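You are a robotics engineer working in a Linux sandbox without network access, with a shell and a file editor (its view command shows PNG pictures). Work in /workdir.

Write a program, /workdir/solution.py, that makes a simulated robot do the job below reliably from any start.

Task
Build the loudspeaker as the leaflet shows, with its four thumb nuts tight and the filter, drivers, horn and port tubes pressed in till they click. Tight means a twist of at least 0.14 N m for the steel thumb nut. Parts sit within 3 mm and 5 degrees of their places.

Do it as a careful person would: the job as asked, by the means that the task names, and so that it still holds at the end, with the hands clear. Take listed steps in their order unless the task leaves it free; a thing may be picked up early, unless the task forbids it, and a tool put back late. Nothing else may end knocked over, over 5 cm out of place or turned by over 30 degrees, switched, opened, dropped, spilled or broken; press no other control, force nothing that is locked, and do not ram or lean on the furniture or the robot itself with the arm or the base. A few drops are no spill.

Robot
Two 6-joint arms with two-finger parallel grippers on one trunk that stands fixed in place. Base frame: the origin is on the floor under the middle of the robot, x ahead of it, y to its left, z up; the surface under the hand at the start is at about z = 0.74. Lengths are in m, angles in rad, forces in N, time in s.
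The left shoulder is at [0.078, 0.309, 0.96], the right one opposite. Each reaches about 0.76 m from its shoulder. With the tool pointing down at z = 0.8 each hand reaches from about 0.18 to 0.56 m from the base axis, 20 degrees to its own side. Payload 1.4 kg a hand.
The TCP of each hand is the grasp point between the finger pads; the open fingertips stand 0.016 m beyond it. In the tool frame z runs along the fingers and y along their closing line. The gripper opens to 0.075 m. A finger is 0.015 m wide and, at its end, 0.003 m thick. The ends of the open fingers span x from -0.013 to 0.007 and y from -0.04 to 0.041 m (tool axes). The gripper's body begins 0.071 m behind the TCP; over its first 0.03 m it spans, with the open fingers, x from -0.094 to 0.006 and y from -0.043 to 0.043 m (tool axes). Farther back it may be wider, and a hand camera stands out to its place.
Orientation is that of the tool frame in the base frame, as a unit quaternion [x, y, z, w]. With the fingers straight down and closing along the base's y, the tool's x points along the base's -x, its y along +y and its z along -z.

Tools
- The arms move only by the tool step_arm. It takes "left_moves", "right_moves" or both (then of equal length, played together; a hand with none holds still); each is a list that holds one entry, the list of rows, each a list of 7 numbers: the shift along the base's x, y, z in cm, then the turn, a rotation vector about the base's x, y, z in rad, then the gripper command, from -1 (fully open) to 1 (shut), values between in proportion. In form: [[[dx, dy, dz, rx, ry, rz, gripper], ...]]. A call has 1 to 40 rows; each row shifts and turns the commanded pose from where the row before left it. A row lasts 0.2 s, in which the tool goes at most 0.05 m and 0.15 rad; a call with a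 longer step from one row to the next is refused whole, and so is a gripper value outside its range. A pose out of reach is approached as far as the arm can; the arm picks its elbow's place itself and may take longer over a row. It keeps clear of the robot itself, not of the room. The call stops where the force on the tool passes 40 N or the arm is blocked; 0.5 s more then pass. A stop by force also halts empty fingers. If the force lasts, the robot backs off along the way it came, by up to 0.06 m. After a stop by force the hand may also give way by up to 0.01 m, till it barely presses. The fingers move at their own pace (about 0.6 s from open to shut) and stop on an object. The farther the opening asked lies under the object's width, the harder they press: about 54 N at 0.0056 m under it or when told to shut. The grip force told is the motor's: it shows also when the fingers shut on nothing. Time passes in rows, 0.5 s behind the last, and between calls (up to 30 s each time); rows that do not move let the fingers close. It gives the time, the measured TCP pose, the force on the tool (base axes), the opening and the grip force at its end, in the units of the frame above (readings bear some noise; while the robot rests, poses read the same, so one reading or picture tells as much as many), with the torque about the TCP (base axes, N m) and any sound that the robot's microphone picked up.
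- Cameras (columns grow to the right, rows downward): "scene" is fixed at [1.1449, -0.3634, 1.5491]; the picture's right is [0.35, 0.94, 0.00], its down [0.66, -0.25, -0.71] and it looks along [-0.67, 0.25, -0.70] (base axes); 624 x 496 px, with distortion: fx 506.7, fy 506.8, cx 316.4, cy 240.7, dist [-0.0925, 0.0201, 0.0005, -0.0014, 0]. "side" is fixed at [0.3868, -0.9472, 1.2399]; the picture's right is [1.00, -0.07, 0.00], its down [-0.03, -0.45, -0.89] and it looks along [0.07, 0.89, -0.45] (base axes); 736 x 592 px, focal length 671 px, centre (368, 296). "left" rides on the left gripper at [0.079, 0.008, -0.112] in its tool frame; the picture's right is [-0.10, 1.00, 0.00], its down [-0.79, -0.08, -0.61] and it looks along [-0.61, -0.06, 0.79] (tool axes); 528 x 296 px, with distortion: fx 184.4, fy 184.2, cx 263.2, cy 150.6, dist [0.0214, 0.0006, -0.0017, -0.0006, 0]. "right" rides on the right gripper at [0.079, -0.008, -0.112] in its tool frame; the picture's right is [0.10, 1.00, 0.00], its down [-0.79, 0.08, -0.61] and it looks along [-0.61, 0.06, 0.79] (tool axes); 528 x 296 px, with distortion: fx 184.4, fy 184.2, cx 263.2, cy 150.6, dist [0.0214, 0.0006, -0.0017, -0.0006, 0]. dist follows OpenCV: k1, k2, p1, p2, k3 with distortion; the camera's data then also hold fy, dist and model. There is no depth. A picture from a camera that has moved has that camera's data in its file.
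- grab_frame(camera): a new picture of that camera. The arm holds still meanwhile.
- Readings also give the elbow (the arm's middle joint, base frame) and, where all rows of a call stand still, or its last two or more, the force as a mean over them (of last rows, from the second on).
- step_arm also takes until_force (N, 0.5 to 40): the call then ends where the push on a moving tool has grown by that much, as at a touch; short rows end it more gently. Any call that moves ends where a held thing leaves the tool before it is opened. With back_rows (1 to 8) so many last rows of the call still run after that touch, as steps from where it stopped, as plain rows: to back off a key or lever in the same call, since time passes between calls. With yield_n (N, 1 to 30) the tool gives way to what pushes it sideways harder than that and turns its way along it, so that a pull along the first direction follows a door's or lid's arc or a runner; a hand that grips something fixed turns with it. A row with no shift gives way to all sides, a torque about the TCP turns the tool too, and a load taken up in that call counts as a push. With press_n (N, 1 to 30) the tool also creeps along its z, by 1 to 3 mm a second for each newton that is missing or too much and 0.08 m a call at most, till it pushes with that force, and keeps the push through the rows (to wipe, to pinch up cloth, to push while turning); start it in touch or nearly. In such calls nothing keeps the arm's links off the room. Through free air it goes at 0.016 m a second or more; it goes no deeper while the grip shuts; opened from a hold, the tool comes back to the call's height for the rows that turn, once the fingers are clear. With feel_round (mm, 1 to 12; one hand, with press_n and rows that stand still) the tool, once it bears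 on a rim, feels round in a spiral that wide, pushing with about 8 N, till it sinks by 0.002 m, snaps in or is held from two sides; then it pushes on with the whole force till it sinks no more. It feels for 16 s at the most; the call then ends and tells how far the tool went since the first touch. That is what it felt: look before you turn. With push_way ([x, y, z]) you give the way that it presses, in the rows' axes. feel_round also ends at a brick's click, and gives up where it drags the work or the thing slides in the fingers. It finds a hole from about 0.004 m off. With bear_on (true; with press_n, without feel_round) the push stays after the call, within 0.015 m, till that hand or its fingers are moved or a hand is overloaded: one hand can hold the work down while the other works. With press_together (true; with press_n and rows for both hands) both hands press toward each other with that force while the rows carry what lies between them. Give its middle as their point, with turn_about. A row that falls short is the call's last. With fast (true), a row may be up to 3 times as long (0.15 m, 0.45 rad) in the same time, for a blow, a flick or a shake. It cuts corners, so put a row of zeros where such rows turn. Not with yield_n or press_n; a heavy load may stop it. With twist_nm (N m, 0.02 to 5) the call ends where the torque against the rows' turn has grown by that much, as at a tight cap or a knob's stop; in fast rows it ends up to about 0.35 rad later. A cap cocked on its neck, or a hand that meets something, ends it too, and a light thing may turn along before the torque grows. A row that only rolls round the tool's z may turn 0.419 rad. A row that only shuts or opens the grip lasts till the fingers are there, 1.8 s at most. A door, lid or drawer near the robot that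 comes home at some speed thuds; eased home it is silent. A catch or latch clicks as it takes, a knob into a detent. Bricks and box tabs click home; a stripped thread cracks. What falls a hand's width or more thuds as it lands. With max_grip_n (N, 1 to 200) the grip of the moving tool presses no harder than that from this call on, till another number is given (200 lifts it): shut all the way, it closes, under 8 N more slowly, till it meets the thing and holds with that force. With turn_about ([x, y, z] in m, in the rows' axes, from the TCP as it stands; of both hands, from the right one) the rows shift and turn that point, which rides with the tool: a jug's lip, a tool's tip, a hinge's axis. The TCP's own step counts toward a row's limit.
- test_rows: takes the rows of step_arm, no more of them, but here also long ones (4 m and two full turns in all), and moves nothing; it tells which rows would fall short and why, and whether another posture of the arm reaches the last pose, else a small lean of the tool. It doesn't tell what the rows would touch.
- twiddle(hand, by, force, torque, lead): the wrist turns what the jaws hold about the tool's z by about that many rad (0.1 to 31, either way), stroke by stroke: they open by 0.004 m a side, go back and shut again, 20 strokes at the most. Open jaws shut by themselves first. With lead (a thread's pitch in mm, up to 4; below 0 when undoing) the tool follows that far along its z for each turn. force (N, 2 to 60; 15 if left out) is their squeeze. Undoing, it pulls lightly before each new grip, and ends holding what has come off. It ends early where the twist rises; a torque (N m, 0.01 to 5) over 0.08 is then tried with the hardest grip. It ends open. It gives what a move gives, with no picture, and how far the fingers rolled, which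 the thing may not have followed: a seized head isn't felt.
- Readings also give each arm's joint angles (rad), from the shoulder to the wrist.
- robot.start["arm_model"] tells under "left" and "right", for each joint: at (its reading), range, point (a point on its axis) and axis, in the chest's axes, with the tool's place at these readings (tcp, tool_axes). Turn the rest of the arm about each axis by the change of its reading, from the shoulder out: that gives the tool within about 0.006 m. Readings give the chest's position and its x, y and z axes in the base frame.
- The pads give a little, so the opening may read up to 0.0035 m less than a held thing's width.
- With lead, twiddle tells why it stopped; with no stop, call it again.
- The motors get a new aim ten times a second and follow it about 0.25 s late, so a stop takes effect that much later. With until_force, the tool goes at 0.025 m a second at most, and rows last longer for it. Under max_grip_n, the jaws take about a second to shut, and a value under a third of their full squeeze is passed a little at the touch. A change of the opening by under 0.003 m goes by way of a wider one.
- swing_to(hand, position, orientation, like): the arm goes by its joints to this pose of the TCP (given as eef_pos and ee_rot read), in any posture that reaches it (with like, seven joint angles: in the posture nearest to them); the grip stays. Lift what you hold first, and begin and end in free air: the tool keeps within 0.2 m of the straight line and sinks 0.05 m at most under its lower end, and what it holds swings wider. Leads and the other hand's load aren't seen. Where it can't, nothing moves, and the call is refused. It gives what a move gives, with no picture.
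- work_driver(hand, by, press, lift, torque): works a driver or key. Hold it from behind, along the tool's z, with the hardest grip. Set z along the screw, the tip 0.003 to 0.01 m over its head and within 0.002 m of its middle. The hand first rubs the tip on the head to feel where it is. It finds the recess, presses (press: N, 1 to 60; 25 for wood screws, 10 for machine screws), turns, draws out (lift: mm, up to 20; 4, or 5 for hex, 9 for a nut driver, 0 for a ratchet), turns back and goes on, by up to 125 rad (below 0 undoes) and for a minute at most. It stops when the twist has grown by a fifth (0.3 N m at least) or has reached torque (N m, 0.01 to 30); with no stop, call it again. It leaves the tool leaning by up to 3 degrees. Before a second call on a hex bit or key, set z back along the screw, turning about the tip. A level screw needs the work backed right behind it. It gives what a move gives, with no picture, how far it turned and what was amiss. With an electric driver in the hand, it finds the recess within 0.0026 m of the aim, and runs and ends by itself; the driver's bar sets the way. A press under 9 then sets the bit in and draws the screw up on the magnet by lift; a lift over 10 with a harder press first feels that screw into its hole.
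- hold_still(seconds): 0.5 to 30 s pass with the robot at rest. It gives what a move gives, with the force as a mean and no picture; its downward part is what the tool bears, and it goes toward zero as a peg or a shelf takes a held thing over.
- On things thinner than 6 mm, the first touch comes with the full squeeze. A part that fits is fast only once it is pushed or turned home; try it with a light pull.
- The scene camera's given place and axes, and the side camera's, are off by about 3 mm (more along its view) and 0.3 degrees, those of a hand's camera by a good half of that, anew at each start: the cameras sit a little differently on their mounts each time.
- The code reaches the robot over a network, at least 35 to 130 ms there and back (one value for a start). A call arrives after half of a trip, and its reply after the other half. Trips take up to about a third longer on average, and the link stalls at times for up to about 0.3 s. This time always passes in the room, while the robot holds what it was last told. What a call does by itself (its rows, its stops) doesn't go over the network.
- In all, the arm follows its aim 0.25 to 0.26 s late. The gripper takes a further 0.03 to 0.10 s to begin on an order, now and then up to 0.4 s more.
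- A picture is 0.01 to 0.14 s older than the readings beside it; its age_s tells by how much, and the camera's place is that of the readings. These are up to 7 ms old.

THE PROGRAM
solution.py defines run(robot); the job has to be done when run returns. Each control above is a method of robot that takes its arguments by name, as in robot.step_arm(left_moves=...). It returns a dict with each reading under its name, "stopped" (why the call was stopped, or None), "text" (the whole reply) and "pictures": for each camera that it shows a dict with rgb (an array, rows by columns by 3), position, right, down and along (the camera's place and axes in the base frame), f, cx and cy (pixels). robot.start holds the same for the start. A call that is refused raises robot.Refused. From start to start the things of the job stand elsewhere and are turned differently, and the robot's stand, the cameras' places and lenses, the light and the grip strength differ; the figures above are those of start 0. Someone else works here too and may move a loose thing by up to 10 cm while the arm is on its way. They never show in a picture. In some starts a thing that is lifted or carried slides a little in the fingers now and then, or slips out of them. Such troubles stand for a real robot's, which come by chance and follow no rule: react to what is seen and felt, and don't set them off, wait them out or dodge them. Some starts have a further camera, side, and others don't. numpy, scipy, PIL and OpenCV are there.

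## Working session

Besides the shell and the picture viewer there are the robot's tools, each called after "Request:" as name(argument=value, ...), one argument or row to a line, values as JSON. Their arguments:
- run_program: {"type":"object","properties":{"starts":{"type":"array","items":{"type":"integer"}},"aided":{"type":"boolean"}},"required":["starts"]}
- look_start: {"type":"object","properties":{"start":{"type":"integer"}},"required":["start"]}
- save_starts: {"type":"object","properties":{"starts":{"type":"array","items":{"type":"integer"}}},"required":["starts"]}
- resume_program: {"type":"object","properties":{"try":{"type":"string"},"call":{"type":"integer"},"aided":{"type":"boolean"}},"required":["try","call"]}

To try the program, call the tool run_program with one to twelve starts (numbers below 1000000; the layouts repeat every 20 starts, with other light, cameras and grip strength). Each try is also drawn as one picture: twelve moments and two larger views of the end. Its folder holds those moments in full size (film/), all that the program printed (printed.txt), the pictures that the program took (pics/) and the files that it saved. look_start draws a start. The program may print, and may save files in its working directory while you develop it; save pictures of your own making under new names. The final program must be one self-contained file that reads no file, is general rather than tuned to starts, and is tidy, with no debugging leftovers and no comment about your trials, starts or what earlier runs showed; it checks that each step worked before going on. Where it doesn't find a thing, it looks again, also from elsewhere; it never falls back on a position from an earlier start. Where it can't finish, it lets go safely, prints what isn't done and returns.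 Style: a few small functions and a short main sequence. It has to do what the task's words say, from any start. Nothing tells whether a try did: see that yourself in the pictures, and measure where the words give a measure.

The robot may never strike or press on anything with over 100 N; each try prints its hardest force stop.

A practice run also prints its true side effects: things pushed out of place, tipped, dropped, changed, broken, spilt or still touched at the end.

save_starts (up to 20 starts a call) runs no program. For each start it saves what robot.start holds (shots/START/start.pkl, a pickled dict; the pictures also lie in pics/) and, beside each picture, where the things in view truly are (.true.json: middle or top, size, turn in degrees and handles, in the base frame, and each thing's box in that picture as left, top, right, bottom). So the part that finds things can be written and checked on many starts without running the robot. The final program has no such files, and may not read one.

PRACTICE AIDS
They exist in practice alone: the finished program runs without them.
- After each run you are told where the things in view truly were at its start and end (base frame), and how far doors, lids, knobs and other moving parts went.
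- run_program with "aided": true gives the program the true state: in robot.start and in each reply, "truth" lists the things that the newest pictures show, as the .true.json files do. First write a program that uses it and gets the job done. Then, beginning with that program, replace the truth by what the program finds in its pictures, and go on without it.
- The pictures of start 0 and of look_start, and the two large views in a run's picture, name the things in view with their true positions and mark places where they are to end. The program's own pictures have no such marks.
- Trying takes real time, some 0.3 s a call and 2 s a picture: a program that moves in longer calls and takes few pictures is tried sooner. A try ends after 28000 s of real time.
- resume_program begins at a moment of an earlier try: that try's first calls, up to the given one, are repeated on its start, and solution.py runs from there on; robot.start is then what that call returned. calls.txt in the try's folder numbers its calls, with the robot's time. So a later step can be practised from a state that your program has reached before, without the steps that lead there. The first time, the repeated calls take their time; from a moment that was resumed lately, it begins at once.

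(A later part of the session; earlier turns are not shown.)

```bash
cd /workdir; cat src/b_shapes.py; cat mock.py padplan.py
```

```text
# ---------------------------------------------------------------- shapes

EDGE, DARK_LINE = 0, 1


class Shape:
    """Edges to look for and solids that hide them; given in mm from the middle of the foot, kept in m."""

    def __init__(self, step=3.0):
        self.step, self.marks = step, np.zeros((0, 8))
        self.boxes, self.drums, self.limbs, self.fitted = [], [], [], []

    def add(self, points, tangents, kind, weight):
        n = len(points)
        self.marks = np.vstack([self.marks, np.c_[points * MM, tangents * self.step * MM, [kind] * n, [weight] * n]])

    def line(self, a, b, kind=EDGE, weight=1.0):
        a, b = np.array(a, float), np.array(b, float)
        n = max(int(size(b - a) / self.step + 0.37) - 1, 1)
        self.add(a + np.outer(np.arange(1, n + 1) / (n + 1), b - a), np.tile((b - a) / size(b - a), (n, 1)), kind, weight)

    def path(self, corners, **how):
        for a, b in zip(corners, corners[1:]):
            self.line(a, b, **how)

    def rect(self, x, y, z, at=(0, 0), **how):
        self.path([(at[0] + i * x, at[1] + j * y, z) for i, j in CORNERS + CORNERS[:1]], **how)

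    def uprights(self, x, y, z0, z1, **how):
        for i, j in CORNERS:
            self.line((i * x, j * y, z0), (i * x, j * y, z1), **how)

    def ring(self, centre, radius, n, axes=(0, 1), weight=1.0):
        angle = np.arange(n)[:, None] * 2 * np.pi / n
        u, v = np.eye(3)[list(axes)]
        self.add(centre + radius * (np.cos(angle) * u + np.sin(angle) * v), np.cos(angle) * v - np.sin(angle) * u, EDGE, weight)

    def box(self, a, b):
        self.boxes.append(((np.minimum(a, b) + 0.3) * MM, (np.maximum(a, b) - 0.3) * MM))

    def drum(self, radius, z0, z1, at=(0, 0), limbs=0, weight=1.0):
        self.drums.append(np.array([*at, radius - 0.3, z0 + 0.3, z1 - 0.3]) * MM)
        self.limbs += [[at[0] * MM, at[1] * MM, z * MM, radius * MM, weight] for z in np.linspace(z0, z1, limbs + 2)[1:-1]]

    def outline(self, eye):
        """The marks as seen from eye, with the sides of the drums and the parts fitted to this one."""
        marks = [self.marks]
        if self.limbs:
            limbs = np.array(self.limbs * 2)
            to_eye = eye[:2] - limbs[:, :2]
            half = np.arccos(np.minimum(limbs[:, 3] / np.linalg.norm(to_eye, axis=1), 1))
            angle = np.arctan2(to_eye[:, 1], to_eye[:, 0]) + half * np.repeat([1, -1], len(self.limbs))
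            xy = limbs[:, :2] + limbs[:, 3:4] * np.c_[np.cos(angle), np.sin(angle)]
            marks.append(np.c_[xy, limbs[:, 2], [[0, 0, self.step * MM, EDGE]] * len(xy), limbs[:, 4]])
        for shape, pose in self.fitted:
            own = shape.outline(apply(inverse(pose), eye))
            marks.append(np.c_[apply(pose, own[:, :3]), own[:, 3:6] @ pose[:3, :3].T, own[:, 6:]])
        return np.vstack(marks)

    def hides(self, pose, eye, points):
        eye, points = apply(inverse(pose), eye), apply(inverse(pose), points)
        way = points - eye + 1e-12
        hidden = np.zeros(len(points), bool)
        for low, high in self.boxes:
            a, b = (low - eye) / way, (high - eye) / way
            hidden |= np.minimum(a, b).max(1).clip(0) < np.minimum(np.maximum(a, b).min(1), 1)
        for x, y, radius, z0, z1 in self.drums:
            off, level = eye[:2] - (x, y), (way[:, :2] ** 2).sum(1)
            middle = -(way[:, :2] @ off) / level
            half = np.sqrt(np.maximum(middle ** 2 - (off @ off - radius ** 2) / level, 0))
            a, b = (z0 - eye[2]) / way[:, 2], (z1 - eye[2]) / way[:, 2]
            hidden |= np.maximum(middle - half, np.minimum(a, b)).clip(0) < np.minimum(middle + half, np.maximum(a, b)).clip(None, 1)
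        for shape, place in self.fitted:
            hidden |= shape.hides(place, eye, points)
        return hidden

    def distance(self, pose, points):
        """How far each point is from the solids; below zero inside."""
        points = apply(inverse(pose), points)
        outside = [np.maximum(low - points, points - high) for low, high in self.boxes]
        outside += [np.c_[np.hypot(points[:, 0] - x, points[:, 1] - y) - radius, np.maximum(z0 - points[:, 2], points[:, 2] - z1)]
                    for x, y, radius, z0, z1 in self.drums]
        return np.min([np.ones(len(points))] + [np.linalg.norm(d.clip(0), axis=1) + d.max(1).clip(None, 0) for d in outside]
                      + [shape.distance(place, points) for shape, place in self.fitted], axis=0)


def cabinet_shape():
    s, top = Shape(4), 77.5
    s.rect(65, 200, top)
    s.rect(65, 200, 0, weight=0.3)
    s.uprights(65, 200, 0, top, weight=0.5)
    s.path([(-65, -65, 36.2), (-65, 65, 36.2), (-65, 65, 52.7), (-65, -65, 52.7), (-65, -65, 36.2)])
    s.rect(52.4, 187.4, 12.2, weight=0.3)
    s.rect(31.5, 19.85, 14.1, kind=DARK_LINE, weight=2)
    s.box((-65, -200, 0), (65, 200, 12.2))
    for k in (1, -1):
        s.line((k * 52.4, -171.8, top), (k * 52.4, 171.8, top))
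        s.line((-36.7, k * 187.4, top), (36.7, k * 187.4, top))
        s.box((k * 52.4, -200, 0), (k * 65, 200, top))
        s.box((-65, k * 187.4, 0), (65, k * 200, top))
    for i, j in CORNERS:
        post = [(i * 52.4, j * 171.8), (i * 36.7, j * 171.8), (i * 36.7, j * 187.4)]
        s.path([(*xy, top) for xy in post])
        for xy in post:
            s.line((*xy, 12.2), (*xy, top), weight=0.5)
        s.box((*post[0], 0), (*post[2], top))
        s.drum(2.55, top, 95, (i * 46.2, j * 181), limbs=4, weight=0.5)
        for y in (24.2, 29.1, 34.8, 39.7):
            s.line((i * 46, j * y, 12.2), (i * 46, j * y, 58), weight=0.3)
    return s


def baffle_shape():
    s = Shape(4)
    s.rect(65, 200, 9)
    s.rect(65, 200, 0)
    s.box((-65, -200, 0), (65, 200, 9))
    s.rect(20.2, 20.2, 9, at=(16, 0))
    for i, j in CORNERS:
        s.ring((i * 46, j * 181, 9), 3.3, 8)
    for j in (1, -1):
        s.ring((16, j * 63, 9), 22.7, 32)
        s.ring((16, j * 125, 9), 22.7, 32)
        s.ring((-36, j * 94, 9), 12.1, 20)
    return s


def tray_shape(x, y, outward):
    """A tray, and the room beyond it, where other things stand."""
    s = Shape(5)
    s.rect(x, y, 8)
    s.box((-300, outward * (y + 27), 0), (300, outward * 400, 100))
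    return s


def block_shape(x, y, z):
    s = Shape()
    s.rect(x, y, z)
    s.rect(x, y, 0)
    s.uprights(x, y, 0, z)
    s.box((-x, -y, 0), (x, y, z))
    return s


def brace_shape():
    s = block_shape(3, 52.5, 63.4)
    for i, j in CORNERS:
        s.ring((3 * i, 25 * j, 31.3), 11, 20, axes=(1, 2))
    return s


def pad_shape():
    s, x, y, z, bevel = Shape(), 25.2, 50.05, 19.75, 3.8
    for level in (0, z):
        s.rect(x - bevel, y - bevel, level)
    for k in (1, -1):
        for level in (bevel, z - bevel):
            s.line((k * x, bevel - y, level), (k * x, y - bevel, level))
            s.line((bevel - x, k * y, level), (x - bevel, k * y, level))
    for inset in bevel * (1 - np.eye(3)):
        s.box(inset - (x, y, 0), (x, y, z) - inset)
    return s


def nut_shape():
    s = Shape()
    s.ring((0, 0, 12.55), 10.75, 24)
    s.ring((0, 0, 12.55), 2.7, 8)
    s.ring((0, 0, 0), 10.75, 24, weight=0.5)
    s.drum(10.75, 0, 12.55, limbs=3)
    return s


def driver_shape():
    s = Shape()
    s.ring((0, 0, 44.25), 26.95, 48)
    s.ring((0, 0, 44.25), 22.1, 48)
    s.ring((0, 0, 35.85), 26.95, 48)
    s.ring((0, 0, 0), 18.3, 32, weight=0.5)
    s.drum(26.95, 35.85, 44.25, limbs=2)
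    s.drum(18.3, 0, 15, limbs=4)
    s.drum(19, 15, 35.85)
    return s


def horn_shape():
    s = Shape()
    s.rect(25, 25, 44)
    s.rect(25, 25, 35.6)
    s.uprights(25, 25, 35.6, 44)
    s.box((-25, -25, 35.6), (25, 25, 44))
    s.drum(15, 0, 35.6)
    return s


def port_shape():
    s = Shape()
    s.ring((0, 0, 43.25), 16.1, 32)
    s.ring((0, 0, 43.25), 11.5, 24, weight=0.3)
    s.ring((0, 0, 35.4), 16.1, 32)
    s.ring((0, 0, 0), 11.55, 24)
    s.drum(16.1, 35.4, 43.25, limbs=2)
    s.drum(11.55, 0, 35.4, limbs=10)
    return s


SHAPES = {'baffle': baffle_shape(), 'filter': block_shape(29.9, 17.75, 24.95),
          'brace': brace_shape(), 'pad': pad_shape(), 'nut': nut_shape(),
          'driver': driver_shape(), 'horn': horn_shape(), 'port': port_shape(),
          'right tray': tray_shape(145.5, 92.6, -1), 'left tray': tray_shape(136, 90.8, 1)}

# The two fingers as their camera sees them: x, y outward from the pad, z in the tool's frame, in mm.
FINGERS = {-1: [(-45.4, 2.3, -30.1), (-7.5, 0.3, 13.2), (4, 1.2, 17.3), (7, 2.4, 11.8), (8, 6.6, -15.6), (7.2, 22.7, -51.9), (5.1, 24.3, -68.6)],
           1: [(-44.6, 1.4, -30.8), (-7.1, -0.2, 13.9), (3.4, 0.8, 17.2), (6.6, 1.5, 12.8), (7.7, 5.5, -15), (7.9, 22.7, -56.3), (4.7, 25.7, -61.5)]}


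def hand_balls(opening):
    """Balls that fill the hand and the room that it needs around it: x, y, z and radius in the tool's frame, in m."""
    def chain(*balls):
        return np.vstack([np.linspace(a, b, int(size(np.subtract(a, b)) / 7) + 2) for a, b in zip(balls, balls[1:])])

    finger = chain((-93, 22, -54, 3), (-70, 16, -45, 3), (-45, 10, -30, 2), (-7.5, 3, 13, 0), (4.5, 3, 16, 0), (7, 3, 11, 0),
                   (7, 6, -15, 1), (7, 22, -52, 2), (7, 23, -70, 3), (-93, 22, -70, 3)) + (0, opening / 2 / MM, 0, 0)
    body = chain((0, 37, -77, 8), (0, -37, -77, 8), (-88, -37, -77, 8), (-88, 37, -77, 8))
    camera = np.vstack([chain((0, 0, -125, 16), (70, 0, -125, 16)), [(87, -8, -122, 22), (87, 8, -122, 22)]])
    return np.vstack([finger, finger * (1, -1, 1, 1), body, camera]) * MM
"""kinematic stand-in: follows rows exactly, blank pictures; reports least clearance along paths"""
import sys,os
from tracing import *
from lib_dev import load,truth
class Mock:
    Refused=ValueError
    def __init__(s,k):
        s.start=load(k); s.start['truth']=truth(k); s.state={a:b for a,b in s.start.items() if a not in('pictures','truth','arm_model')}; s.state['text']=''
        s.arms={h:Arm(s,h,Belief()) for h in('left','right')}; s.worst={}; s.strokes=0
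        for a in s.arms.values(): a.errors[:]=0; a.cmd=a.chain(a.joints)[0]
    def grab_frame(s,camera):
        p=dict(s.start['pictures'][camera]); p['rgb']=p['rgb']*0+100; return {'pictures':{camera:p},'text':''}
    def step_arm(s,left_moves=None,right_moves=None,**k):
        heard=None
        for h,m in(('left',left_moves),('right',right_moves)):
            if not m: continue
            a=s.arms[h]; me=getattr(B[0],h); assert len(m[0])<=40
            s.state[h+'_moment']=[0,0,.4 if me.held and me.held.turns>5.8 else 0]
            for r in m[0]:
                a.cmd=nudged(a.cmd,np.r_[np.array(r[:3])/100,r[3:6]]); a.joints,ok=a.approach(a.cmd,a.joints,.3); s.low=min(getattr(s,'low',9),a.joints[2]); s.state['clock']+=.2
                w=(1-r[6])/2*OPEN; w=max(w,KINDS[B[0].focus.name].width*MM) if w==0 else w
                if size(r[:3])>.4 or size(r[3:6])>.06:
                    g=B[0].room(me.pose_at(a.joints),w,getattr(B[0],'focus',None))
                    if g<-.001: s.worst[B[0].robot.n+1]=min(g,s.worst.get(B[0].robot.n+1,0))
            q=a.joints-me.slack-me.strain; P=a.chain(q)[0]; s.state['clock']+=.6
            s.state.update({h+'_joint angles':np.insert(q,2,0),h+'_eef_pos':P[:3,3],h+'_ee_rot':Rotation.from_matrix(P[:3,:3]).as_quat(),h+'_gripper_width':w})
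            if me.held and me.held.name not in('nut','pad') and size((inverse(B[0].cabinet.pose@SEAT[0])@me.pose_at(q)@me.hold)[:3,3])<.002: heard='snap' if me.held.name not in('brace','baffle') else None
        return dict(s.state,stopped=None,heard=heard)
D='/tmp/mock'+sys.argv[1]; os.makedirs(D,exist_ok=True); os.chdir(D)
if os.path.exists('log.txt'): os.remove('log.txt')
Bench.look=lambda b,a,v=None,focus=None:None; Bench.sight=lambda *a:None; Bench.look_at_held=lambda *a:0; Arm.find_fingers=lambda *a:0; _o=dev.onto_stud; dev.onto_stud=lambda a,s,g:_o(a,s,g) or True
for k in map(int,sys.argv[1:]):
    m=Mock(k); spy=Spy(m); b=Bench(spy); from_truth(b,truth(k)); c=b.named('cabinet')[0]; b.cabinet.pose=c.pose; b.forget(c); b.put(b.cabinet,ROUGH); b.stand=raised(b.named('baffle')[0].pose,-.016)
    for arm in b.arms[::-1]:
        b.use(arm); arm.travel(flat(*arm.pivots[0, :2], 0, -arm.outward * np.pi / 3) @ grip_pose((0.24, 0, 0.98), 0, 0))
    for arm,pose in lookouts(b): b.use(arm); arm.travel(pose)
    if m.worst: print(k,'survey',m.worst)
    for name,seat in LEAFLET:
        m.worst={}
        try: dev.fit_part(b,name,seat)
        except Trouble as e: print(k,name,e); traceback.print_exc(limit=-4); break
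        if m.worst: print(k,name,{a:round(v*1e3) for a,v in m.worst.items()})
    dev.withdraw(b)
    print(k,'calls',spy.n,'clock %.0f'%m.state['clock'],'least elbow %.2f'%m.low)
import sys
from dev import *
from lib_dev import load,truth
class R:
    def __init__(s,k): s.start=load(k)
def bench(k):
    b=Bench(R(k)); from_truth(b,truth(k)); c=b.named('cabinet')[0]; b.cabinet.pose=c.pose; b.forget(c); b.put(b.cabinet,ROUGH); b.stand=raised(b.named('baffle')[0].pose,-.016)
    for n,s in LEAFLET[:3]: b.forget(b.named(n)[0]); b.cabinet.shape.fitted.append((SHAPES[n],s))
    return b
def desc(b,p,goal):
    tool=goal@p.spin@p.grip; a=p.arm
    return '%s w%.2f lean%d sh%d tilt%.0f z%.0f elbow%.2f room %s'%(a.side[0],p.worth,round(np.degrees(np.arccos(min(1,-p.grip[2,2])))),round(-apply(p.grip,TIP)[1]*1e3),np.degrees(np.arccos(min(1,p.spin[2,2]))),p.spin[2,3]*1e3,a.solve(tool)[2]+a.bend(a.solve(tool))[2],[round(b.room(tool,(50.3+2*x)*MM,b.pad)*1e3,1) for x in(1.75,3,5)])
if __name__=='__main__':
  for k in map(int,sys.argv[1:]):
    b=bench(k); out=[]
    for n,seat in LEAFLET[3:5]:
        goal=b.cabinet.pose@seat; b.pad=part=b.named('pad')[0]
        plan,spot=plan_route(b,part,goal)
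        if spot is not None: part.pose=spot; plan,spot=plan_route(b,part,goal)
        out.append(desc(b,plan,goal)); b.forget(part)
    print(k,(b.cabinet.pose[:2,3]*1e3).round(),round(yaw_of(b.cabinet.pose)/DEG),' | '.join(out).replace('np.float64',''),flush=True)
```

```bash
cd /workdir; cat src/c_vision.py; echo ------; cat runs/030_start24/log.txt | cut -c1-220 | head -120
```

```text
# ---------------------------------------------------------------- matching shapes to pictures

CELL = 0.0025   # of the grid on which things are sought


class View:
    """A picture with its lens and the camera's pose."""

    def __init__(self, picture):
        self.image = picture['rgb'].astype(np.float32)
        self.focal = np.array([picture['f'], picture.get('fy', picture['f'])])
        self.centre = np.array([picture['cx'], picture['cy']]) - 0.4
        self.dist = np.array(picture.get('dist', np.zeros(5)), float)
        axes = np.array([picture['right'], picture['down'], picture['along']]).T
        self.pose = frame(picture['position'], Rotation.from_matrix(axes).as_matrix())
        self.clear = np.zeros(self.image.shape[:2], np.uint8)
        self.clear[3:-3, 3:-3] = 1
        self.match, self.good = {}, False

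    def project(self, points, pose=None):
        local = apply(inverse(self.pose if pose is None else pose), points)
        x, y = ((local[..., i] / np.maximum(local[..., 2], 1e-3)).clip(-2, 2) for i in (0, 1))
        k1, k2, p1, p2, _ = self.dist
        r = x * x + y * y
        gain = 1 + k1 * r + k2 * r * r
        bent = [x * gain + 2 * p1 * x * y + p2 * (r + 2 * x * x), y * gain + p1 * (r + 2 * y * y) + 2 * p2 * x * y]
        return np.where(local[..., 2:] > 0.01, np.stack(bent, -1) * self.focal + self.centre, -9)

    def index(self, pixels):
        height, width = self.clear.shape
        return (pixels[..., 1] + 0.5).clip(0, height - 1).astype(int), (pixels[..., 0] + 0.5).clip(0, width - 1).astype(int)

    def is_clear(self, pixels):
        return self.clear[self.index(pixels)] > 0

    def cover(self, pixels):
        corners = pixels.round().astype(np.int32)
        cv2.fillPoly(self.clear, [corners], 0)
        cv2.polylines(self.clear, [corners], True, 0, 4)

    def sample(self, pixels):
        return cv2.remap(self.image, pixels.astype(np.float32), None, cv2.INTER_CUBIC, borderMode=cv2.BORDER_REPLICATE)

    @cached_property
    def edges(self):
        """For eight directions, how much each pixel looks like an edge across that way."""
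        image = cv2.GaussianBlur(self.image, (0, 0), 0.7)
        gx, gy = (cv2.Sobel(image, cv2.CV_32F, i, 1 - i) / 8 for i in (1, 0))
        level = (image.mean(2) + 40) ** 2
        xx, xy, yy = ((a * b).sum(2) / level for a, b in ((gx, gx), (gx, gy), (gy, gy)))
        angle, power = np.arctan2(2 * xy, xx - yy) / 2, xx + yy
        power = power / (power + 0.04 ** 2 + cv2.GaussianBlur(power, (0, 0), 2)) * self.clear
        maps = [cv2.GaussianBlur(power * np.cos(angle - np.float32(k * np.pi / 8)) ** 8, (0, 0), 1.4) for k in range(8)]
        return np.array([m - cv2.blur(m, (21, 21)) for m in maps]) * self.clear


class Thing:
    def __init__(self, name, pose, shape=None):
        self.name, self.pose, self.shape = name, pose, shape or SHAPES[name]
        self.fast, self.turns, self.likeness, self.worth = False, 0, 0, 0

    def shift(self, twist):
        self.pose = nudged(self.pose, twist)


class Marks:
    """The marks of some things that a view can see; the others only hide."""

    def __init__(self, view, things, others=()):
        eye = view.pose[:3, 3]
        marks = [t.shape.outline(apply(inverse(t.pose), eye)) for t in things]
        owner = np.repeat(np.arange(len(things)), [len(m) for m in marks])
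        points = np.vstack([apply(t.pose, m[:, :3]) for t, m in zip(things, marks)])
        tangents = np.vstack([m[:, 3:6] @ t.pose[:3, :3].T for t, m in zip(things, marks)])
        pixels = view.project(points)
        seen = np.flatnonzero(view.is_clear(pixels))
        for thing in [*things, *others]:
            seen = seen[~thing.shape.hides(thing.pose, eye, points[seen])]
        marks = np.vstack(marks)[seen]
        self.owner, self.local, self.kind = owner[seen], marks[:, :3], marks[:, 6]
        self.points, self.pixels = points[seen], pixels[seen]
        along = view.project(self.points + tangents[seen]) - self.pixels
        length = np.linalg.norm(along, axis=1) + 1e-9
        self.along = along / length[:, None]
        self.normal = self.along[:, ::-1] * (1, -1)
        self.weight = marks[:, 7] * np.minimum(length / 3, 1)
        self.trust = np.zeros(len(seen))

    def search(self, view, reach):
        """The three strongest edges across each mark: their offsets in pixels and how clear they are."""
        steps = np.arange(-reach - 2.5, reach + 2.51, 0.5)
        across = self.pixels[:, None] + steps[:, None] * self.normal[:, None]
        colour = sum(view.sample(across + k * self.along[:, None]) for k in (-1, 0, 1)) / 3
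        grey = colour.mean(2)
        edge = np.linalg.norm(colour[:, 5:-3] - colour[:, 3:-5], axis=2)
        line = (np.minimum(grey[:, 8:], grey[:, :-8]) * 0.2 + (grey[:, 8:] + grey[:, :-8]) * 0.4 - grey[:, 4:-4]).clip(0)
        strength = np.where(self.kind[:, None] == EDGE, edge, line) / (grey[:, 4:-4] + 40)
        left, mid, right = strength[:, :-2], strength[:, 1:-1], strength[:, 2:]
        peak = mid * ((mid > left) & (mid >= right) & view.is_clear(across[:, 5:-5]))
        offset = steps[5:-5] + (0.25 * (right - left) / np.maximum(2 * mid - left - right, 1e-6)).clip(-1, 1)
        best = np.argsort(-peak, axis=1)[:, :3]
        peak = np.take_along_axis(peak, best, 1)
        return np.take_along_axis(offset, best, 1), peak ** 2 / (peak ** 2 + 0.08 ** 2) * (peak / (peak[:, :1] + 1e-6)) ** 0.5

    def match(self, owner=None):
        """The share of the marks that lie on an edge, and how many there are."""
        weight = self.weight if owner is None else self.weight * (self.owner == owner)
        return float(weight @ self.trust / (weight.sum() + 1e-9)), float(weight.sum())


def fit(view, things, doubt, reaches=(6, 2.5), others=(), prior=None):
    """Moves the camera and the things till their marks lie on the picture's edges.

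    doubt is the covariance of their twists about the prior poses. The marks come back with the new one."""
    bodies = [view, *things]
    prior, stiff = prior or [b.pose for b in bodies], np.linalg.inv(doubt)
    for reach in reaches:
        marks = Marks(view, things, others)
        marks.doubt = doubt
        if not len(marks.owner):
            break
        offsets, clarity = marks.search(view, reach)
        rows = np.arange(len(marks.owner))[:, None]
        for sigma in np.geomspace(reach * 0.6, max(reach * 0.15, 0.45), 6):
            poses = np.array([t.pose for t in things])[marks.owner]
            arms = np.einsum('nij,nj->ni', poses[:, :3, :3], marks.local)
            points = arms + poses[:, :3, 3]
            errors = offsets - ((view.project(points) - marks.pixels) * marks.normal).sum(1)[:, None]
            odds = clarity * np.exp(-0.5 * (errors / sigma) ** 2)
            marks.trust = odds.sum(1) / (odds.sum(1) + 0.1)
            error = (odds * errors).sum(1) / (odds.sum(1) + 1e-9)
            local = apply(inverse(view.pose), points)
            n = marks.normal * view.focal / local[:, 2:]
            pull = np.c_[n, -(n * local[:, :2]).sum(1) / local[:, 2]] @ view.pose[:3, :3].T
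            slope = np.zeros((len(points), len(stiff)))
            slope[:, :6] = -np.c_[pull, np.cross(points - view.pose[:3, 3], pull)]
            slope[rows, 6 + 6 * marks.owner[:, None] + np.arange(6)] = np.c_[pull, np.cross(arms, pull)]
            weight = marks.trust * marks.weight / (sigma + 0.4) ** 2
            info = slope.T * weight @ slope + stiff
            home = np.concatenate([twist_to(b.pose, p) for b, p in zip(bodies, prior)])
            step = np.linalg.solve(info, slope.T @ (weight * error) + stiff @ home)
            for body, twist in zip(bodies, step.reshape(-1, 6)):
                body.pose = nudged(body.pose, twist)
        marks.doubt = np.linalg.inv(info)
    marks.moved = np.concatenate([twist_to(p, b.pose) for b, p in zip(bodies, prior)])
    return marks


def direction(vectors):
    """Which of eight directions, the sign aside."""
    return (np.arctan2(vectors[..., 1], vectors[..., 0]) * 8 / np.pi).round().astype(int) % 8


def best_step(view, marks, pixels_after, ranges):
    """Of a grid of steps in three directions, the one that lays the marks best on the picture's edges."""
    pick = slice(None, None, len(marks.owner) // 300 + 1)
    flow = np.array([(pixels_after(step) - marks.pixels)[pick] for step in np.eye(3) * 0.005], np.float32) / 0.005
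    grid = np.stack(np.meshgrid(*ranges), -1).reshape(-1, 3).astype(np.float32)
    pixels = marks.pixels[pick].astype(np.float32) + np.tensordot(grid, flow, 1)
    return grid[(view.edges[(direction(marks.normal[pick]), *view.index(pixels))] @ marks.weight[pick]).argmax()].astype(float)


def best_aim(view, things, span, pivot):
    """The camera's pose, turned about the pivot by up to span, at which the things' edges match best."""
    def turned(step):
        return frame(pivot) @ frame(rotation=turn(view.pose[:3, :3] @ step)) @ frame(-pivot) @ view.pose

    marks, fine = Marks(view, things), np.arange(-span, span, 0.008)
    return turned(best_step(view, marks, lambda step: view.project(marks.points, turned(step)), (fine, fine, fine[::2])))


def best_stand(view, things):
    """The camera's pose, shifted level by up to 3 cm, at which the things' edges match best."""
    marks, shifts = Marks(view, things), np.arange(-30, 31, 1.5) * MM
    return frame(best_step(view, marks, lambda step: view.project(marks.points - step), (shifts, shifts, [0]))) @ view.pose


def best_place(view, thing, others):
    """The pose close by at which a thing's edges match best."""
    def slid(step):
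        return thing.pose @ flat(step[0], step[1], 0, step[2])

    marks, shifts = Marks(view, [thing], others), np.arange(-16, 17) * MM
    return slid(best_step(view, marks, lambda step: view.project(apply(slid(step), marks.local)), (shifts, shifts, np.arange(-6, 7, 2) * DEG)))


def plane_maps(views, cells):
    """For eight directions, how much each cell of a plane looks like an edge that way in the views."""
    total, count = np.zeros((8, *cells.shape[:2]), np.float32), 0.4
    for view in views:
        pixels = view.project(cells).astype(np.float32)
        dx, dy = np.gradient(pixels, axis=(0, 1))
        weight = view.is_clear(pixels) * np.abs(dx[..., 0] * dy[..., 1] - dx[..., 1] * dy[..., 0]).clip(0, 3)
        for k in range(8):
            along = dx * np.float32(np.cos(k * np.pi / 8)) + dy * np.float32(np.sin(k * np.pi / 8))
            total[k] += weight * view.edges[((direction(along) + 4) % 8, *view.index(pixels))]
        count = count + weight
    return total / count


def candidates(views, shape, folds, ground, half):
    """The poses on a rectangle of ground, the best first, at which the views show the outline of a shape's top."""
    top = shape.marks[(shape.marks[:, 2] > shape.marks[:, 2].max() - 0.005) & (shape.marks[:, 5] == 0)]
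    top = top[::len(top) // 90 + 1]
    height, radius = top[:, 2].mean(), np.linalg.norm(top[:, :2], axis=1).max()
    border, (rows, columns) = int(radius / CELL) + 2, (2 * np.array(half) / CELL).astype(int)
    i, j = np.mgrid[-border:rows + border, -border:columns + border]
    maps = plane_maps(views, apply(ground, np.dstack([(i - rows / 2) * CELL, (j - columns / 2) * CELL, 0 * i + height])))
    best, best_yaw = np.zeros((rows, columns), np.float32), np.zeros((rows, columns))
    for yaw in np.arange(-np.pi / folds, np.pi / folds, 1.5 * CELL / radius):
        spin, score = turn((0, 0, yaw)).T, np.zeros_like(best)
        for (i, j, _), way in zip((top[:, :3] @ spin / CELL).round().astype(int) + border, direction(top[:, 3:6] @ spin)):
            score += maps[way, i:i + rows, j:j + columns]
        best_yaw[score > best] = yaw
        best = np.maximum(best, score)
    peaks = np.argwhere((best == cv2.dilate(best, np.ones((7, 7)))) & (best > 0))
    return [(best[i, j] / len(top), ground @ flat((i - rows / 2) * CELL, (j - columns / 2) * CELL, 0, best_yaw[i, j]))
            for i, j in sorted(peaks, key=lambda cell: -best[tuple(cell)])]


def likeness(views, thing, others):
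    """Slides a thing over its ground till it fits the views that show it best; how well it then matches them."""
    doubt = np.diag(np.r_[spread(0.7, 0.7, 0.15, 0.15), spread(3, 0.05, 0.02, 3)] ** 2)
    views = sorted(views, key=lambda view: Marks(view, [thing], others).weight.sum())[-3:]
    matches, weights = np.array([fit(copy(view), [thing], doubt, (3.5, 2), others).match() for view in views]).T
    return matches @ weights / (weights.sum() + 5)


class Belief:
    """The joint covariance of the arms' errors and the things' poses; a Kalman filter."""

    def __init__(self):
        self.cov, self.slots = np.zeros((0, 0)), {}

    def reset(self, member, deviations):
        if member not in self.slots:
            self.slots[member] = len(self.cov) + np.arange(len(deviations))
            self.cov = block_diag(self.cov, np.diag(deviations))
        self.fade(self.slots[member], 0, deviations)

    def fade(self, slots, keep, deviations):
        self.cov[slots] *= keep
        self.cov[:, slots] *= keep
        self.cov[slots, slots] += deviations ** 2

    def loosen(self, member, deviations):
        self.fade(self.slots[member], 1, deviations)

    def link(self, arm, camera_link, things):
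        """How the twists of a camera and of some things follow from the whole state."""
        link = np.zeros((6 + 6 * len(things), len(self.cov)))
        link[:6, self.slots[arm]] = camera_link
        for i, thing in enumerate(things, 1):
            if thing in self.slots:
                link[6 * i + np.arange(6), self.slots[thing]] = 1
        return link

    def learn(self, cov, link, doubt, marks):
        gain = np.linalg.solve(doubt, link @ cov).T
        cov = cov - gain @ (doubt - marks.doubt) @ gain.T
        self.cov = (cov + cov.T) / 2
        step = gain @ marks.moved
        for member, slots in self.slots.items():
            member.shift(step[slots])
------
  #4 look l 0.84/339  [2.4 5.2 3.3 1.3 0.7 -2.3] 
  #6 look l 0.85/444  [-1.3 -0.4 0.8 -0.4 -0.1 -0.2] 
  #8 look l 0.83/393  [-0.1 -0.1 0.1 -0.0 -0.1 -0.0] 
  #10 look l 0.81/321  [-0.2 0.4 0.2 -0.1 0.1 0.0] 
  #12 look l 0.82/239  [0.2 0.2 0.6 -0.1 -0.1 0.1] 
  #14 look l 0.83/366  [-0.1 0.1 -0.0 -0.0 0.0 -0.1] 
  #17 look r 0.75/368  [-7.2 6.1 5.3 0.5 -2.1 -2.8] 
  #19 look r 0.77/425  [0.4 -2.0 -1.2 0.0 0.0 0.1] 
  #21 look r 0.75/384  [0.4 0.1 -1.2 0.1 0.1 0.0] 
  #23 look r 0.80/354  [0.7 0.8 -0.6 -0.1 -0.1 -0.1] 
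  #25 look r 0.80/270  [0.3 0.1 0.0 -0.0 -0.0 -0.2] 
  #27 look r 0.75/347  [-0.2 -0.3 -0.0 -0.0 -0.1 0.1] 
#27 t=34 SURVEY
    cabinet 0.00 [558.5 -69.4 740.0 4.9] [-0.5 0.6 -0.0]
    baffle 0.84 [384.3 -89.0 764.0 1.4] [0.3 0.0 0.0]
    left tray 0.78 [537.7 250.8 740.0 0.2] 
    driver 0.83 [544.2 295.6 748.0 0.5] [-0.8 0.6 -0.0]
    driver 0.84 [544.0 205.1 748.0 0.4] [-1.0 0.1 -0.0]
    driver 0.84 [448.7 205.1 748.0 0.7] [-1.3 0.1 -0.0]
    driver 0.82 [448.8 295.6 748.0 0.2] [-1.2 0.6 -0.0]
    horn 0.84 [643.2 250.3 748.0 -0.1] [-1.8 0.3 0.0]
    port 0.77 [643.4 320.4 748.0 6.1] 
    port 0.82 [643.9 180.8 748.0 6.0] 
    right tray 0.66 [539.0 -403.8 740.0 0.1] 
    pad 0.72 [485.5 -369.6 748.0 0.1] [-1.5 -1.6 0.0]
    pad 0.68 [561.9 -367.7 748.0 0.3] [-1.1 0.3 0.0]
    filter 0.82 [525.9 -469.0 748.0 0.2] [0.9 -0.0 0.0]
    brace 0.74 [624.6 -404.9 748.0 -0.2] [1.6 0.1 0.0]
    brace 0.63 [669.8 -404.2 748.0 0.4] [-0.2 0.8 0.0]
    nut 0.75 [419.0 -333.0 748.0 -7.4] [-0.0 -0.0 0.0]
    nut 0.76 [419.1 -381.5 748.0 -7.4] [0.1 -0.5 0.0]
    nut 0.73 [419.4 -478.5 748.0 -7.5] [0.4 -1.5 0.0]
    nut 0.64 [419.7 -429.6 748.0 -7.5] [0.7 -0.6 0.0]
== checkpoint 0 at call 27 t=34.8
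#27 t=34 TAKE filter right worth 0.93 lean 23 drop 0 [525.9 -469.0 748.0]
  #29 look r 0.75/798  [1.5 0.4 -0.8 0.0 -0.1 0.1] fil 0.31/98
  #31 look r 0.74/813  [0.3 0.1 0.4 0.0 -0.1 -0.0] fil 0.34/98
  #33 look r 0.74/824  [0.1 0.3 -0.2 0.0 0.0 0.0] fil 0.36/99
PRINT Trying again: the filter is not where it was.
#34 t=50 TROUBLE dev.Trouble: the filter is not where it was < sight < grasp < move_part < fit_part
  #37 look r 0.74/934  [0.9 0.4 -0.5 0.1 -0.0 0.2] 
  #39 look r 0.73/466  [0.1 -0.3 -1.1 -0.1 -0.0 -0.2] 
  guess 0.77 [508.1 -444.8 748.0]
#39 t=56 FOUND filter [508.1 -444.8 748.0] was [522.9 -471.0 748.1] true [507.0 -445.0 748.0 0.0]
PRINT Trying again: neither arm can bring the filter to its place.
#39 t=56 TROUBLE dev.Trouble: neither arm can bring the filter to its place < plan_route < move_part < fit_part
  #41 look r 0.74/1097  [-0.0 -0.2 -0.3 0.1 -0.0 -0.0] 
  #43 look r 0.71/636  [0.5 -0.7 -0.4 0.0 -0.1 -0.1] 
  guess 0.79 [507.7 -445.2 748.0]
#43 t=64 FOUND filter [507.7 -445.2 748.0] was [508.1 -444.8 748.0] true [507.0 -445.0 748.0 0.0]
PRINT Trying again: neither arm can bring the filter to its place.
#43 t=64 TROUBLE dev.Trouble: neither arm can bring the filter to its place < plan_route < move_part < fit_part
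  #45 look r 0.74/1109  [0.6 0.3 -0.6 0.0 0.1 0.1] 
  #47 look r 0.73/627  [0.4 -0.4 -0.2 -0.0 -0.1 -0.1] 
  guess 0.79 [507.6 -445.1 748.0]
#47 t=71 FOUND filter [507.6 -445.1 748.0] was [507.7 -445.2 748.0] true [507.0 -445.0 748.0 0.0]
PRINT Trying again: neither arm can bring the filter to its place.
#47 t=71 TROUBLE dev.Trouble: neither arm can bring the filter to its place < plan_route < move_part < fit_part
  #49 look r 0.74/1102  [0.5 0.2 -0.6 0.0 0.1 0.1] 
  #51 look r 0.75/627  [0.4 -0.6 -0.2 -0.1 -0.0 -0.1] 
  guess 0.79 [507.6 -445.1 748.0]
#51 t=79 FOUND filter [507.6 -445.1 748.0] was [507.6 -445.1 748.0] true [507.0 -445.0 748.0 0.0]
PRINT Trying again: neither arm can bring the filter to its place.
#51 t=79 TROUBLE dev.Trouble: neither arm can bring the filter to its place < plan_route < move_part < fit_part
  #53 look r 0.74/1097  [0.2 0.2 -0.3 0.0 0.1 0.1] 
  #55 look r 0.74/626  [0.3 -0.3 0.1 0.0 -0.1 -0.0] 
  guess 0.79 [507.6 -445.1 748.0]
#55 t=86 FOUND filter [507.6 -445.1 748.0] was [507.6 -445.1 748.0] true [507.0 -445.0 748.0 0.0]
PRINT Trying again: neither arm can bring the filter to its place.
#55 t=86 TROUBLE dev.Trouble: neither arm can bring the filter to its place < plan_route < move_part < fit_part
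  #57 look r 0.75/1109  [0.3 0.2 -0.4 0.0 0.1 0.1] 
  #59 look r 0.74/619  [0.2 -0.0 -0.1 0.0 -0.0 0.0] 
  guess 0.78 [507.6 -445.2 748.0]
#59 t=93 FOUND filter [507.6 -445.2 748.0] was [507.6 -445.1 748.0] true [507.0 -445.0 748.0 0.0]
PRINT Trying again: neither arm can bring the filter to its place.
#59 t=93 TROUBLE dev.Trouble: neither arm can bring the filter to its place < plan_route < move_part < fit_part
  #61 look r 0.75/1106  [0.2 -0.0 -0.2 0.0 0.1 0.0] 
  #63 look r 0.73/636  [0.3 -0.3 0.1 -0.0 -0.1 -0.1] 
  guess 0.79 [507.8 -445.1 748.0]
#63 t=101 FOUND filter [507.8 -445.1 748.0] was [507.6 -445.2 748.0] true [507.0 -445.0 748.0 0.0]
PRINT Trying again: neither arm can bring the filter to its place.
#63 t=101 TROUBLE dev.Trouble: neither arm can bring the filter to its place < plan_route < move_part < fit_part
CRASH Traceback (most recent call last):
  File "/workdir/tracing.py", line 98, in five
    for step in LEAFLET[:last]: dev.fit_part(b,*step)
                                ~~~~~~~~~~~~^^^^^^^^^
  File "/workdir/tracing.py", line 25, in w
    r=fn(*a,**k)
  File "/workdir/src/h_steps.py", line 357, in fit_part
    raise Trouble(f'the {name} does not get into its place')
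dev.Trouble: the filter does not get into its place
```

```bash
cd /workdir; grep -n "checkpoint" runs/030_start35/log.txt; sed -n '/checkpoint 3/,$p' runs/030_start35/log.txt | cut -c1-220; echo; echo ==== 99; sed -n '/checkpoint 3/,$p' runs/030_start99/log.txt | cut -c1-220
```

```text
34:== checkpoint 0 at call 27 t=35.3
50:== checkpoint 1 at call 47 t=72.3
81:== checkpoint 2 at call 87 t=135.1
111:== checkpoint 3 at call 124 t=194.4
137:== checkpoint 4 at call 161 t=265.0
== checkpoint 3 at call 124 t=194.4
#124 t=194 TAKE pad right worth 0.88 lean 12 drop 0 [486.1 -363.5 748.3]
  opening pad 7.0
  #126 look r 0.77/617  [2.1 -1.0 -1.3 -0.1 -0.3 0.2] pad 0.86/166
  #128 look r 0.78/537  [0.8 -0.5 -0.2 -0.0 0.0 -0.1] pad 0.84/154
  #129 taken [0.7 0.7 0.2] w48.9 F[-1.4 1.6 0.1] Mz-0.03 tilt 0
  #133 look r 0.82/452  [0.2 -1.6 0.7 -0.2 -0.0 -0.0] 
  #133 held 0.75/125 [-0.1 -0.0 -1.8 -0.0 0.2 -0.1] vs grasp [-0.1 -1.8 0.2]
  #134 lined [0.9 0.4 24.9] cab [-161.8 -8.6 46.0] T[-161.2 -7.6 45.0 -7.0 0.0]
  #135 let go at [-163.4 -7.6 22.0] T[-163.2 -7.4 21.0 -7.0 1.0] w48.9 F[-0.5 -0.3 2.8] Mz0.02
  opening pad 7.0
  #140 look r 0.83/737  [-0.2 -0.7 0.3 -0.1 -0.0 0.0] pad 0.80/164
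#140 t=230 TAKE pad left worth 0.83 lean 31 drop 0 [384.6 2.9 773.1]
  opening pad 7.0
  #143 look l 0.74/830  [-0.5 0.3 -0.8 0.1 -0.2 0.0] pad 0.66/141
  #145 look l 0.71/711  [-0.2 -0.5 0.0 0.1 -0.1 -0.1] pad 0.72/139
  #146 taken [-0.4 -0.3 -0.0] w48.6 F[0.4 -1.1 1.7] Mz0.04 tilt 0
  #149 look l 0.72/546  [-0.6 -1.7 0.2 0.1 -0.2 0.0] cab 0.72/289
  #149 held 0.61/113 [-0.9 0.2 -0.7 -0.2 -1.2 0.6] vs grasp [-0.9 -0.7 -1.2]
  #151 look l 0.72/255  [-0.3 0.1 -0.2 0.2 -0.2 0.2] cab 0.69/193
  #151 lined [-1.1 0.3 5.7] cab [1.1 -0.3 5.7] T[2.0 0.6 3.0 0.0 2.0]
  #153 look l 0.75/207  [0.2 0.2 0.6 0.0 -0.1 0.1] 
  #155 let go at [-0.6 0.0 3.2] T[0.0 0.8 0.0 0.0 2.0] w48.6 F[10.1 -3.2 1.2] Mz0.01
  opening pad 3.5
  #161 look l 0.72/981  [-0.0 -0.7 -0.2 -0.1 -0.0 -0.1] pad 0.75/156
#161 t=265 SET pad seen [-1.2 0.4 0.3 1.3] T[0.0 0.8 0.0 1.0 0.0] 
== checkpoint 4 at call 161 t=265.0
#161 t=265 TAKE pad right worth 0.30 lean 18 drop 5 [561.6 -362.5 748.1]
  opening pad 7.0
  #164 look r 0.78/463  [1.3 -0.9 -0.2 -0.0 -0.3 0.1] pad 0.84/151
  #166 look r 0.79/373  [0.3 0.4 0.0 -0.1 -0.2 0.2] pad 0.84/110
  #168 taken [-0.7 -0.6 -0.1] w49.0 F[-1.1 0.0 -0.1] Mz-0.01 tilt 0
  #171 look r 0.81/543  [0.0 -0.6 -0.7 -0.0 0.0 0.0] cab 0.76/263
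  #171 held 0.73/117 [-0.3 0.1 -0.9 -0.0 0.1 -0.2] vs grasp [-0.3 -0.9 0.1]
  #172 t=297.7 step_arm {} stopped=stopped in row 7 (right hand): the held thing left the tool; the commanded pose is now the measured one | stopped in row 7 (right hand): the held thing left the tool; the commanded pose
PRINT Trying again: the pad is not in the fingers.
#172 t=297 TROUBLE dev.Trouble: the pad is not in the fingers < check_grip < follow < move < line_up < set_in < move_part < fit_part
  #172 let go at [-4.1 -0.3 11.7] T[7.2 0.3 0.0 0.0 0.0] w0.1 F[0.7 0.4 -0.2] Mz0.01
  opening pad 3.0
  #179 look r 0.81/1146  [0.3 -0.1 0.3 -0.1 -0.0 0.0] 
  #181 look r 0.79/838  [0.1 -0.3 -0.0 -0.0 0.1 0.2] 
  guess 0.85 [579.3 -178.6 752.1]
#181 t=311 FOUND pad [579.3 -178.6 752.1] was [567.5 -180.4 763.7] true [576.0 -181.0 752.0 0.0]
PRINT Trying again: neither arm can bring the pad to its place.
#181 t=311 TROUBLE dev.Trouble: neither arm can bring the pad to its place < plan_route < move_part < fit_part
  #183 look r 0.81/1169  [-0.0 -1.3 0.4 -0.0 0.0 -0.1] 
  #185 look r 0.78/818  [0.2 -0.6 0.0 -0.0 0.0 0.1] 
  guess 0.83 [579.4 -178.6 752.2]
#185 t=325 FOUND pad [579.4 -178.6 752.2] was [579.3 -178.6 752.1] true [576.0 -181.0 752.0 0.0]
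PRINT Trying again: neither arm can bring the pad to its place.
#185 t=325 TROUBLE dev.Trouble: neither arm can bring the pad to its place < plan_route < move_part < fit_part
  #187 look r 0.82/1178  [0.2 0.1 0.1 -0.0 -0.0 0.1] 
  #189 look r 0.78/811  [0.5 -0.8 -0.0 -0.1 -0.0 0.1] 
  guess 0.84 [579.4 -178.5 752.2]
#189 t=342 FOUND pad [579.4 -178.5 752.2] was [579.4 -178.6 752.2] true [576.0 -181.0 752.0 0.0]
PRINT Trying again: neither arm can bring the pad to its place.
#189 t=342 TROUBLE dev.Trouble: neither arm can bring the pad to its place < plan_route < move_part < fit_part
  #191 look r 0.82/1173  [0.0 0.3 -0.0 0.0 0.0 -0.0] 
  #193 look r 0.79/808  [0.3 -0.6 -0.2 -0.1 0.1 0.1] 
  guess 0.84 [579.4 -178.5 752.2]
#193 t=357 FOUND pad [579.4 -178.5 752.2] was [579.4 -178.5 752.2] true [576.0 -181.0 752.0 0.0]
PRINT Trying again: neither arm can bring the pad to its place.
#193 t=357 TROUBLE dev.Trouble: neither arm can bring the pad to its place < plan_route < move_part < fit_part
  #195 look r 0.81/1172  [0.1 0.2 0.0 -0.0 -0.0 0.0] 
  #197 look r 0.78/815  [0.3 -0.7 -0.1 -0.0 0.1 -0.0] 
  guess 0.83 [579.5 -178.4 752.2]
#197 t=373 FOUND pad [579.5 -178.4 752.2] was [579.4 -178.5 752.2] true [576.0 -181.0 752.0 0.0]
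PRINT Trying again: neither arm can bring the pad to its place.
#197 t=373 TROUBLE dev.Trouble: neither arm can bring the pad to its place < plan_route < move_part < fit_part
  #199 look r 0.81/1173  [0.1 0.4 -0.2 -0.0 0.0 0.1] 
  #201 look r 0.78/810  [0.3 -0.8 -0.2 -0.0 0.1 0.1] 
  guess 0.82 [579.4 -178.4 752.1]
#201 t=387 FOUND pad [579.4 -178.4 752.1] was [579.5 -178.4 752.2] true [576.0 -181.0 752.0 0.0]
PRINT Trying again: neither arm can bring the pad to its place.
#201 t=387 TROUBLE dev.Trouble: neither arm can bring the pad to its place < plan_route < move_part < fit_part
  #203 look r 0.81/1167  [0.2 0.6 -0.1 0.0 -0.0 0.1] 
  #205 look r 0.79/808  [0.4 -0.5 -0.1 -0.0 -0.0 0.0] 
  guess 0.84 [579.5 -178.4 752.1]
#205 t=404 FOUND pad [579.5 -178.4 752.1] was [579.4 -178.4 752.1] true [576.0 -181.0 752.0 0.0]
PRINT Trying again: neither arm can bring the pad to its place.
#205 t=404 TROUBLE dev.Trouble: neither arm can bring the pad to its place < plan_route < move_part < fit_part
CRASH Traceback (most recent call last):
  File "/workdir/tracing.py", line 98, in five
    for step in LEAFLET[:last]: dev.fit_part(b,*step)
                                ~~~~~~~~~~~~^^^^^^^^^
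  File "/workdir/tracing.py", line 25, in w
    r=fn(*a,**k)
  File "/workdir/src/h_steps.py", line 357, in fit_part
    raise Trouble(f'the {name} does not get into its place')
dev.Trouble: the pad does not get into its place


==== 99
== checkpoint 3 at call 131 t=210.5
#131 t=210 TAKE pad right worth 0.87 lean 12 drop 0 [480.7 -366.1 748.0]
  opening pad 7.0
  #133 look r 0.83/593  [2.5 -2.0 -1.4 -0.0 -0.1 -0.5] pad 0.84/168
  #135 look r 0.84/525  [0.9 -0.9 -0.3 0.0 0.0 -0.3] pad 0.84/156
  #140 taken [-0.2 0.9 -0.0] w49.0 F[2.3 -0.6 1.1] Mz0.03 tilt 0
  #144 look r 0.86/505  [-0.1 -0.9 0.3 -0.2 -0.0 -0.1] 
  #144 held 0.79/127 [-0.6 0.0 -0.8 0.2 -0.8 0.0] vs grasp [-0.6 -0.8 -0.8]
  #144 lined [-0.3 0.4 26.6] cab [-180.1 -112.8 47.5] T[-180.1 -112.7 47.0 5.0 0.0]
  #145 let go at [-178.9 -112.6 21.3] T[-179.1 -112.6 21.0 5.0 1.0] w49.0 F[-1.1 -1.2 2.2] Mz0.03
  opening pad 7.0
  #150 look r 0.83/833  [-0.2 0.4 0.1 -0.1 -0.1 0.1] pad 0.79/164
#150 t=250 TAKE pad left worth 0.39 lean 40 drop 0 [377.4 -60.5 773.2]
  opening pad 7.0
  #153 look l 0.77/739  [1.6 -1.8 -0.8 0.2 0.0 -0.2] pad 0.74/136
  #155 look l 0.76/626  [1.5 0.9 -0.3 0.1 0.2 0.2] pad 0.67/108
  #160 taken [0.4 -0.0 -0.0] w48.9 F[1.5 -1.1 0.6] Mz0.02 tilt 0
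  #163 look l 0.51/621 BAD(u0.77) [-7.4 3.3 -3.0 2.3 1.5 -1.3] cab 0.36/309
  #165 look l 0.70/606  [-5.5 -0.6 -0.8 0.3 -0.0 -0.7] cab 0.65/282
  #165 held 0.67/89 [-0.1 -0.2 -0.6 -0.3 0.3 -0.2] vs grasp [-0.1 -0.6 0.3]
  #167 look l 0.68/115  [-0.6 0.0 0.9 0.1 0.0 -0.0] cab 0.59/72
  #169 lined [4.0 0.4 1.4] cab [-4.0 -0.4 1.4] T[-4.2 -1.0 2.0 -1.0 0.0]
  #171 look l 0.67/69  [-0.7 0.3 0.5 0.1 -0.0 -0.1] 
  #171 let go at [0.6 -0.7 1.9] T[-0.1 -1.6 2.0 -1.0 1.0] w48.9 F[1.8 -0.5 0.5] Mz-0.04
  opening pad 1.5
  STRAY pad [-5.8 1.9 2.0]
  #177 look l 0.76/1045  [0.6 -0.6 -0.3 0.0 -0.1 0.1] pad 0.80/161
#177 t=292 SET pad seen [-3.7 -0.6 0.2 1.3] T[-2.2 -0.8 0.0 1.0 0.0] 
PRINT Trying again: neither arm can bring the pad to its place.
#177 t=292 TROUBLE dev.Trouble: neither arm can bring the pad to its place < plan_route < move_part < fit_part
  #179 look l 0.74/894  [0.0 0.2 0.5 0.0 -0.1 -0.0] 
  #181 look l 0.78/1159  [0.1 -0.6 0.0 -0.2 -0.2 -0.1] 
  guess 0.76 [560.8 38.3 753.4]
#181 t=302 FOUND pad [560.8 38.3 753.4] was [560.9 37.9 752.5] true [569.0 36.0 752.0 0.0]
PRINT Trying again: neither arm can bring the pad to its place.
#181 t=302 TROUBLE dev.Trouble: neither arm can bring the pad to its place < plan_route < move_part < fit_part
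  #183 look l 0.74/909  [-0.6 -1.2 0.2 0.0 -0.0 -0.1] 
  #185 look l 0.78/1155  [0.7 -0.2 -0.5 -0.1 -0.1 -0.1] 
  guess 0.75 [560.7 38.3 753.5]
#185 t=317 FOUND pad [560.7 38.3 753.5] was [560.8 38.3 753.4] true [569.0 36.0 752.0 0.0]
PRINT Trying again: neither arm can bring the pad to its place.
#185 t=317 TROUBLE dev.Trouble: neither arm can bring the pad to its place < plan_route < move_part < fit_part
  #187 look l 0.74/910  [-0.3 -0.6 -0.2 0.1 0.0 -0.1] 
  #189 look l 0.78/1150  [0.5 0.3 0.1 -0.1 -0.1 -0.1] 
  guess 0.77 [560.6 38.2 753.5]
#189 t=332 FOUND pad [560.6 38.2 753.5] was [560.7 38.3 753.5] true [569.0 36.0 752.0 0.0]
PRINT Trying again: neither arm can bring the pad to its place.
#189 t=332 TROUBLE dev.Trouble: neither arm can bring the pad to its place < plan_route < move_part < fit_part
  #191 look l 0.74/908  [-0.1 -0.9 -0.0 -0.0 -0.0 -0.0] 
  #193 look l 0.78/1149  [0.4 0.0 -0.1 -0.1 -0.1 -0.1] rig 0.45/19
  guess 0.76 [560.6 38.4 752.5]
#193 t=347 FOUND pad [560.6 38.4 752.5] was [560.6 38.2 753.5] true [569.0 36.0 752.0 0.0]
PRINT Trying again: neither arm can bring the pad to its place.
#193 t=347 TROUBLE dev.Trouble: neither arm can bring the pad to its place < plan_route < move_part < fit_part
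  #195 look l 0.75/907  [-0.8 -0.6 -0.3 0.0 0.1 -0.0] 
  STRAY right tray [-1.6 14.8 -5.0]
  #197 look l 0.78/1152  [0.5 0.2 0.1 -0.1 -0.1 0.0] 
  guess 0.78 [560.8 38.2 752.6]
#197 t=360 FOUND pad [560.8 38.2 752.6] was [560.6 38.4 752.5] true [569.0 36.0 752.0 0.0]
PRINT Trying again: neither arm can bring the pad to its place.
#197 t=360 TROUBLE dev.Trouble: neither arm can bring the pad to its place < plan_route < move_part < fit_part
CRASH Traceback (most recent call last):
  File "/workdir/tracing.py", line 98, in five
    for step in LEAFLET[:last]: dev.fit_part(b,*step)
                                ~~~~~~~~~~~~^^^^^^^^^
  File "/workdir/tracing.py", line 25, in w
    r=fn(*a,**k)
  File "/workdir/src/h_steps.py", line 357, in fit_part
    raise Trouble(f'the {name} does not get into its place')
dev.Trouble: the pad does not get into its place
```

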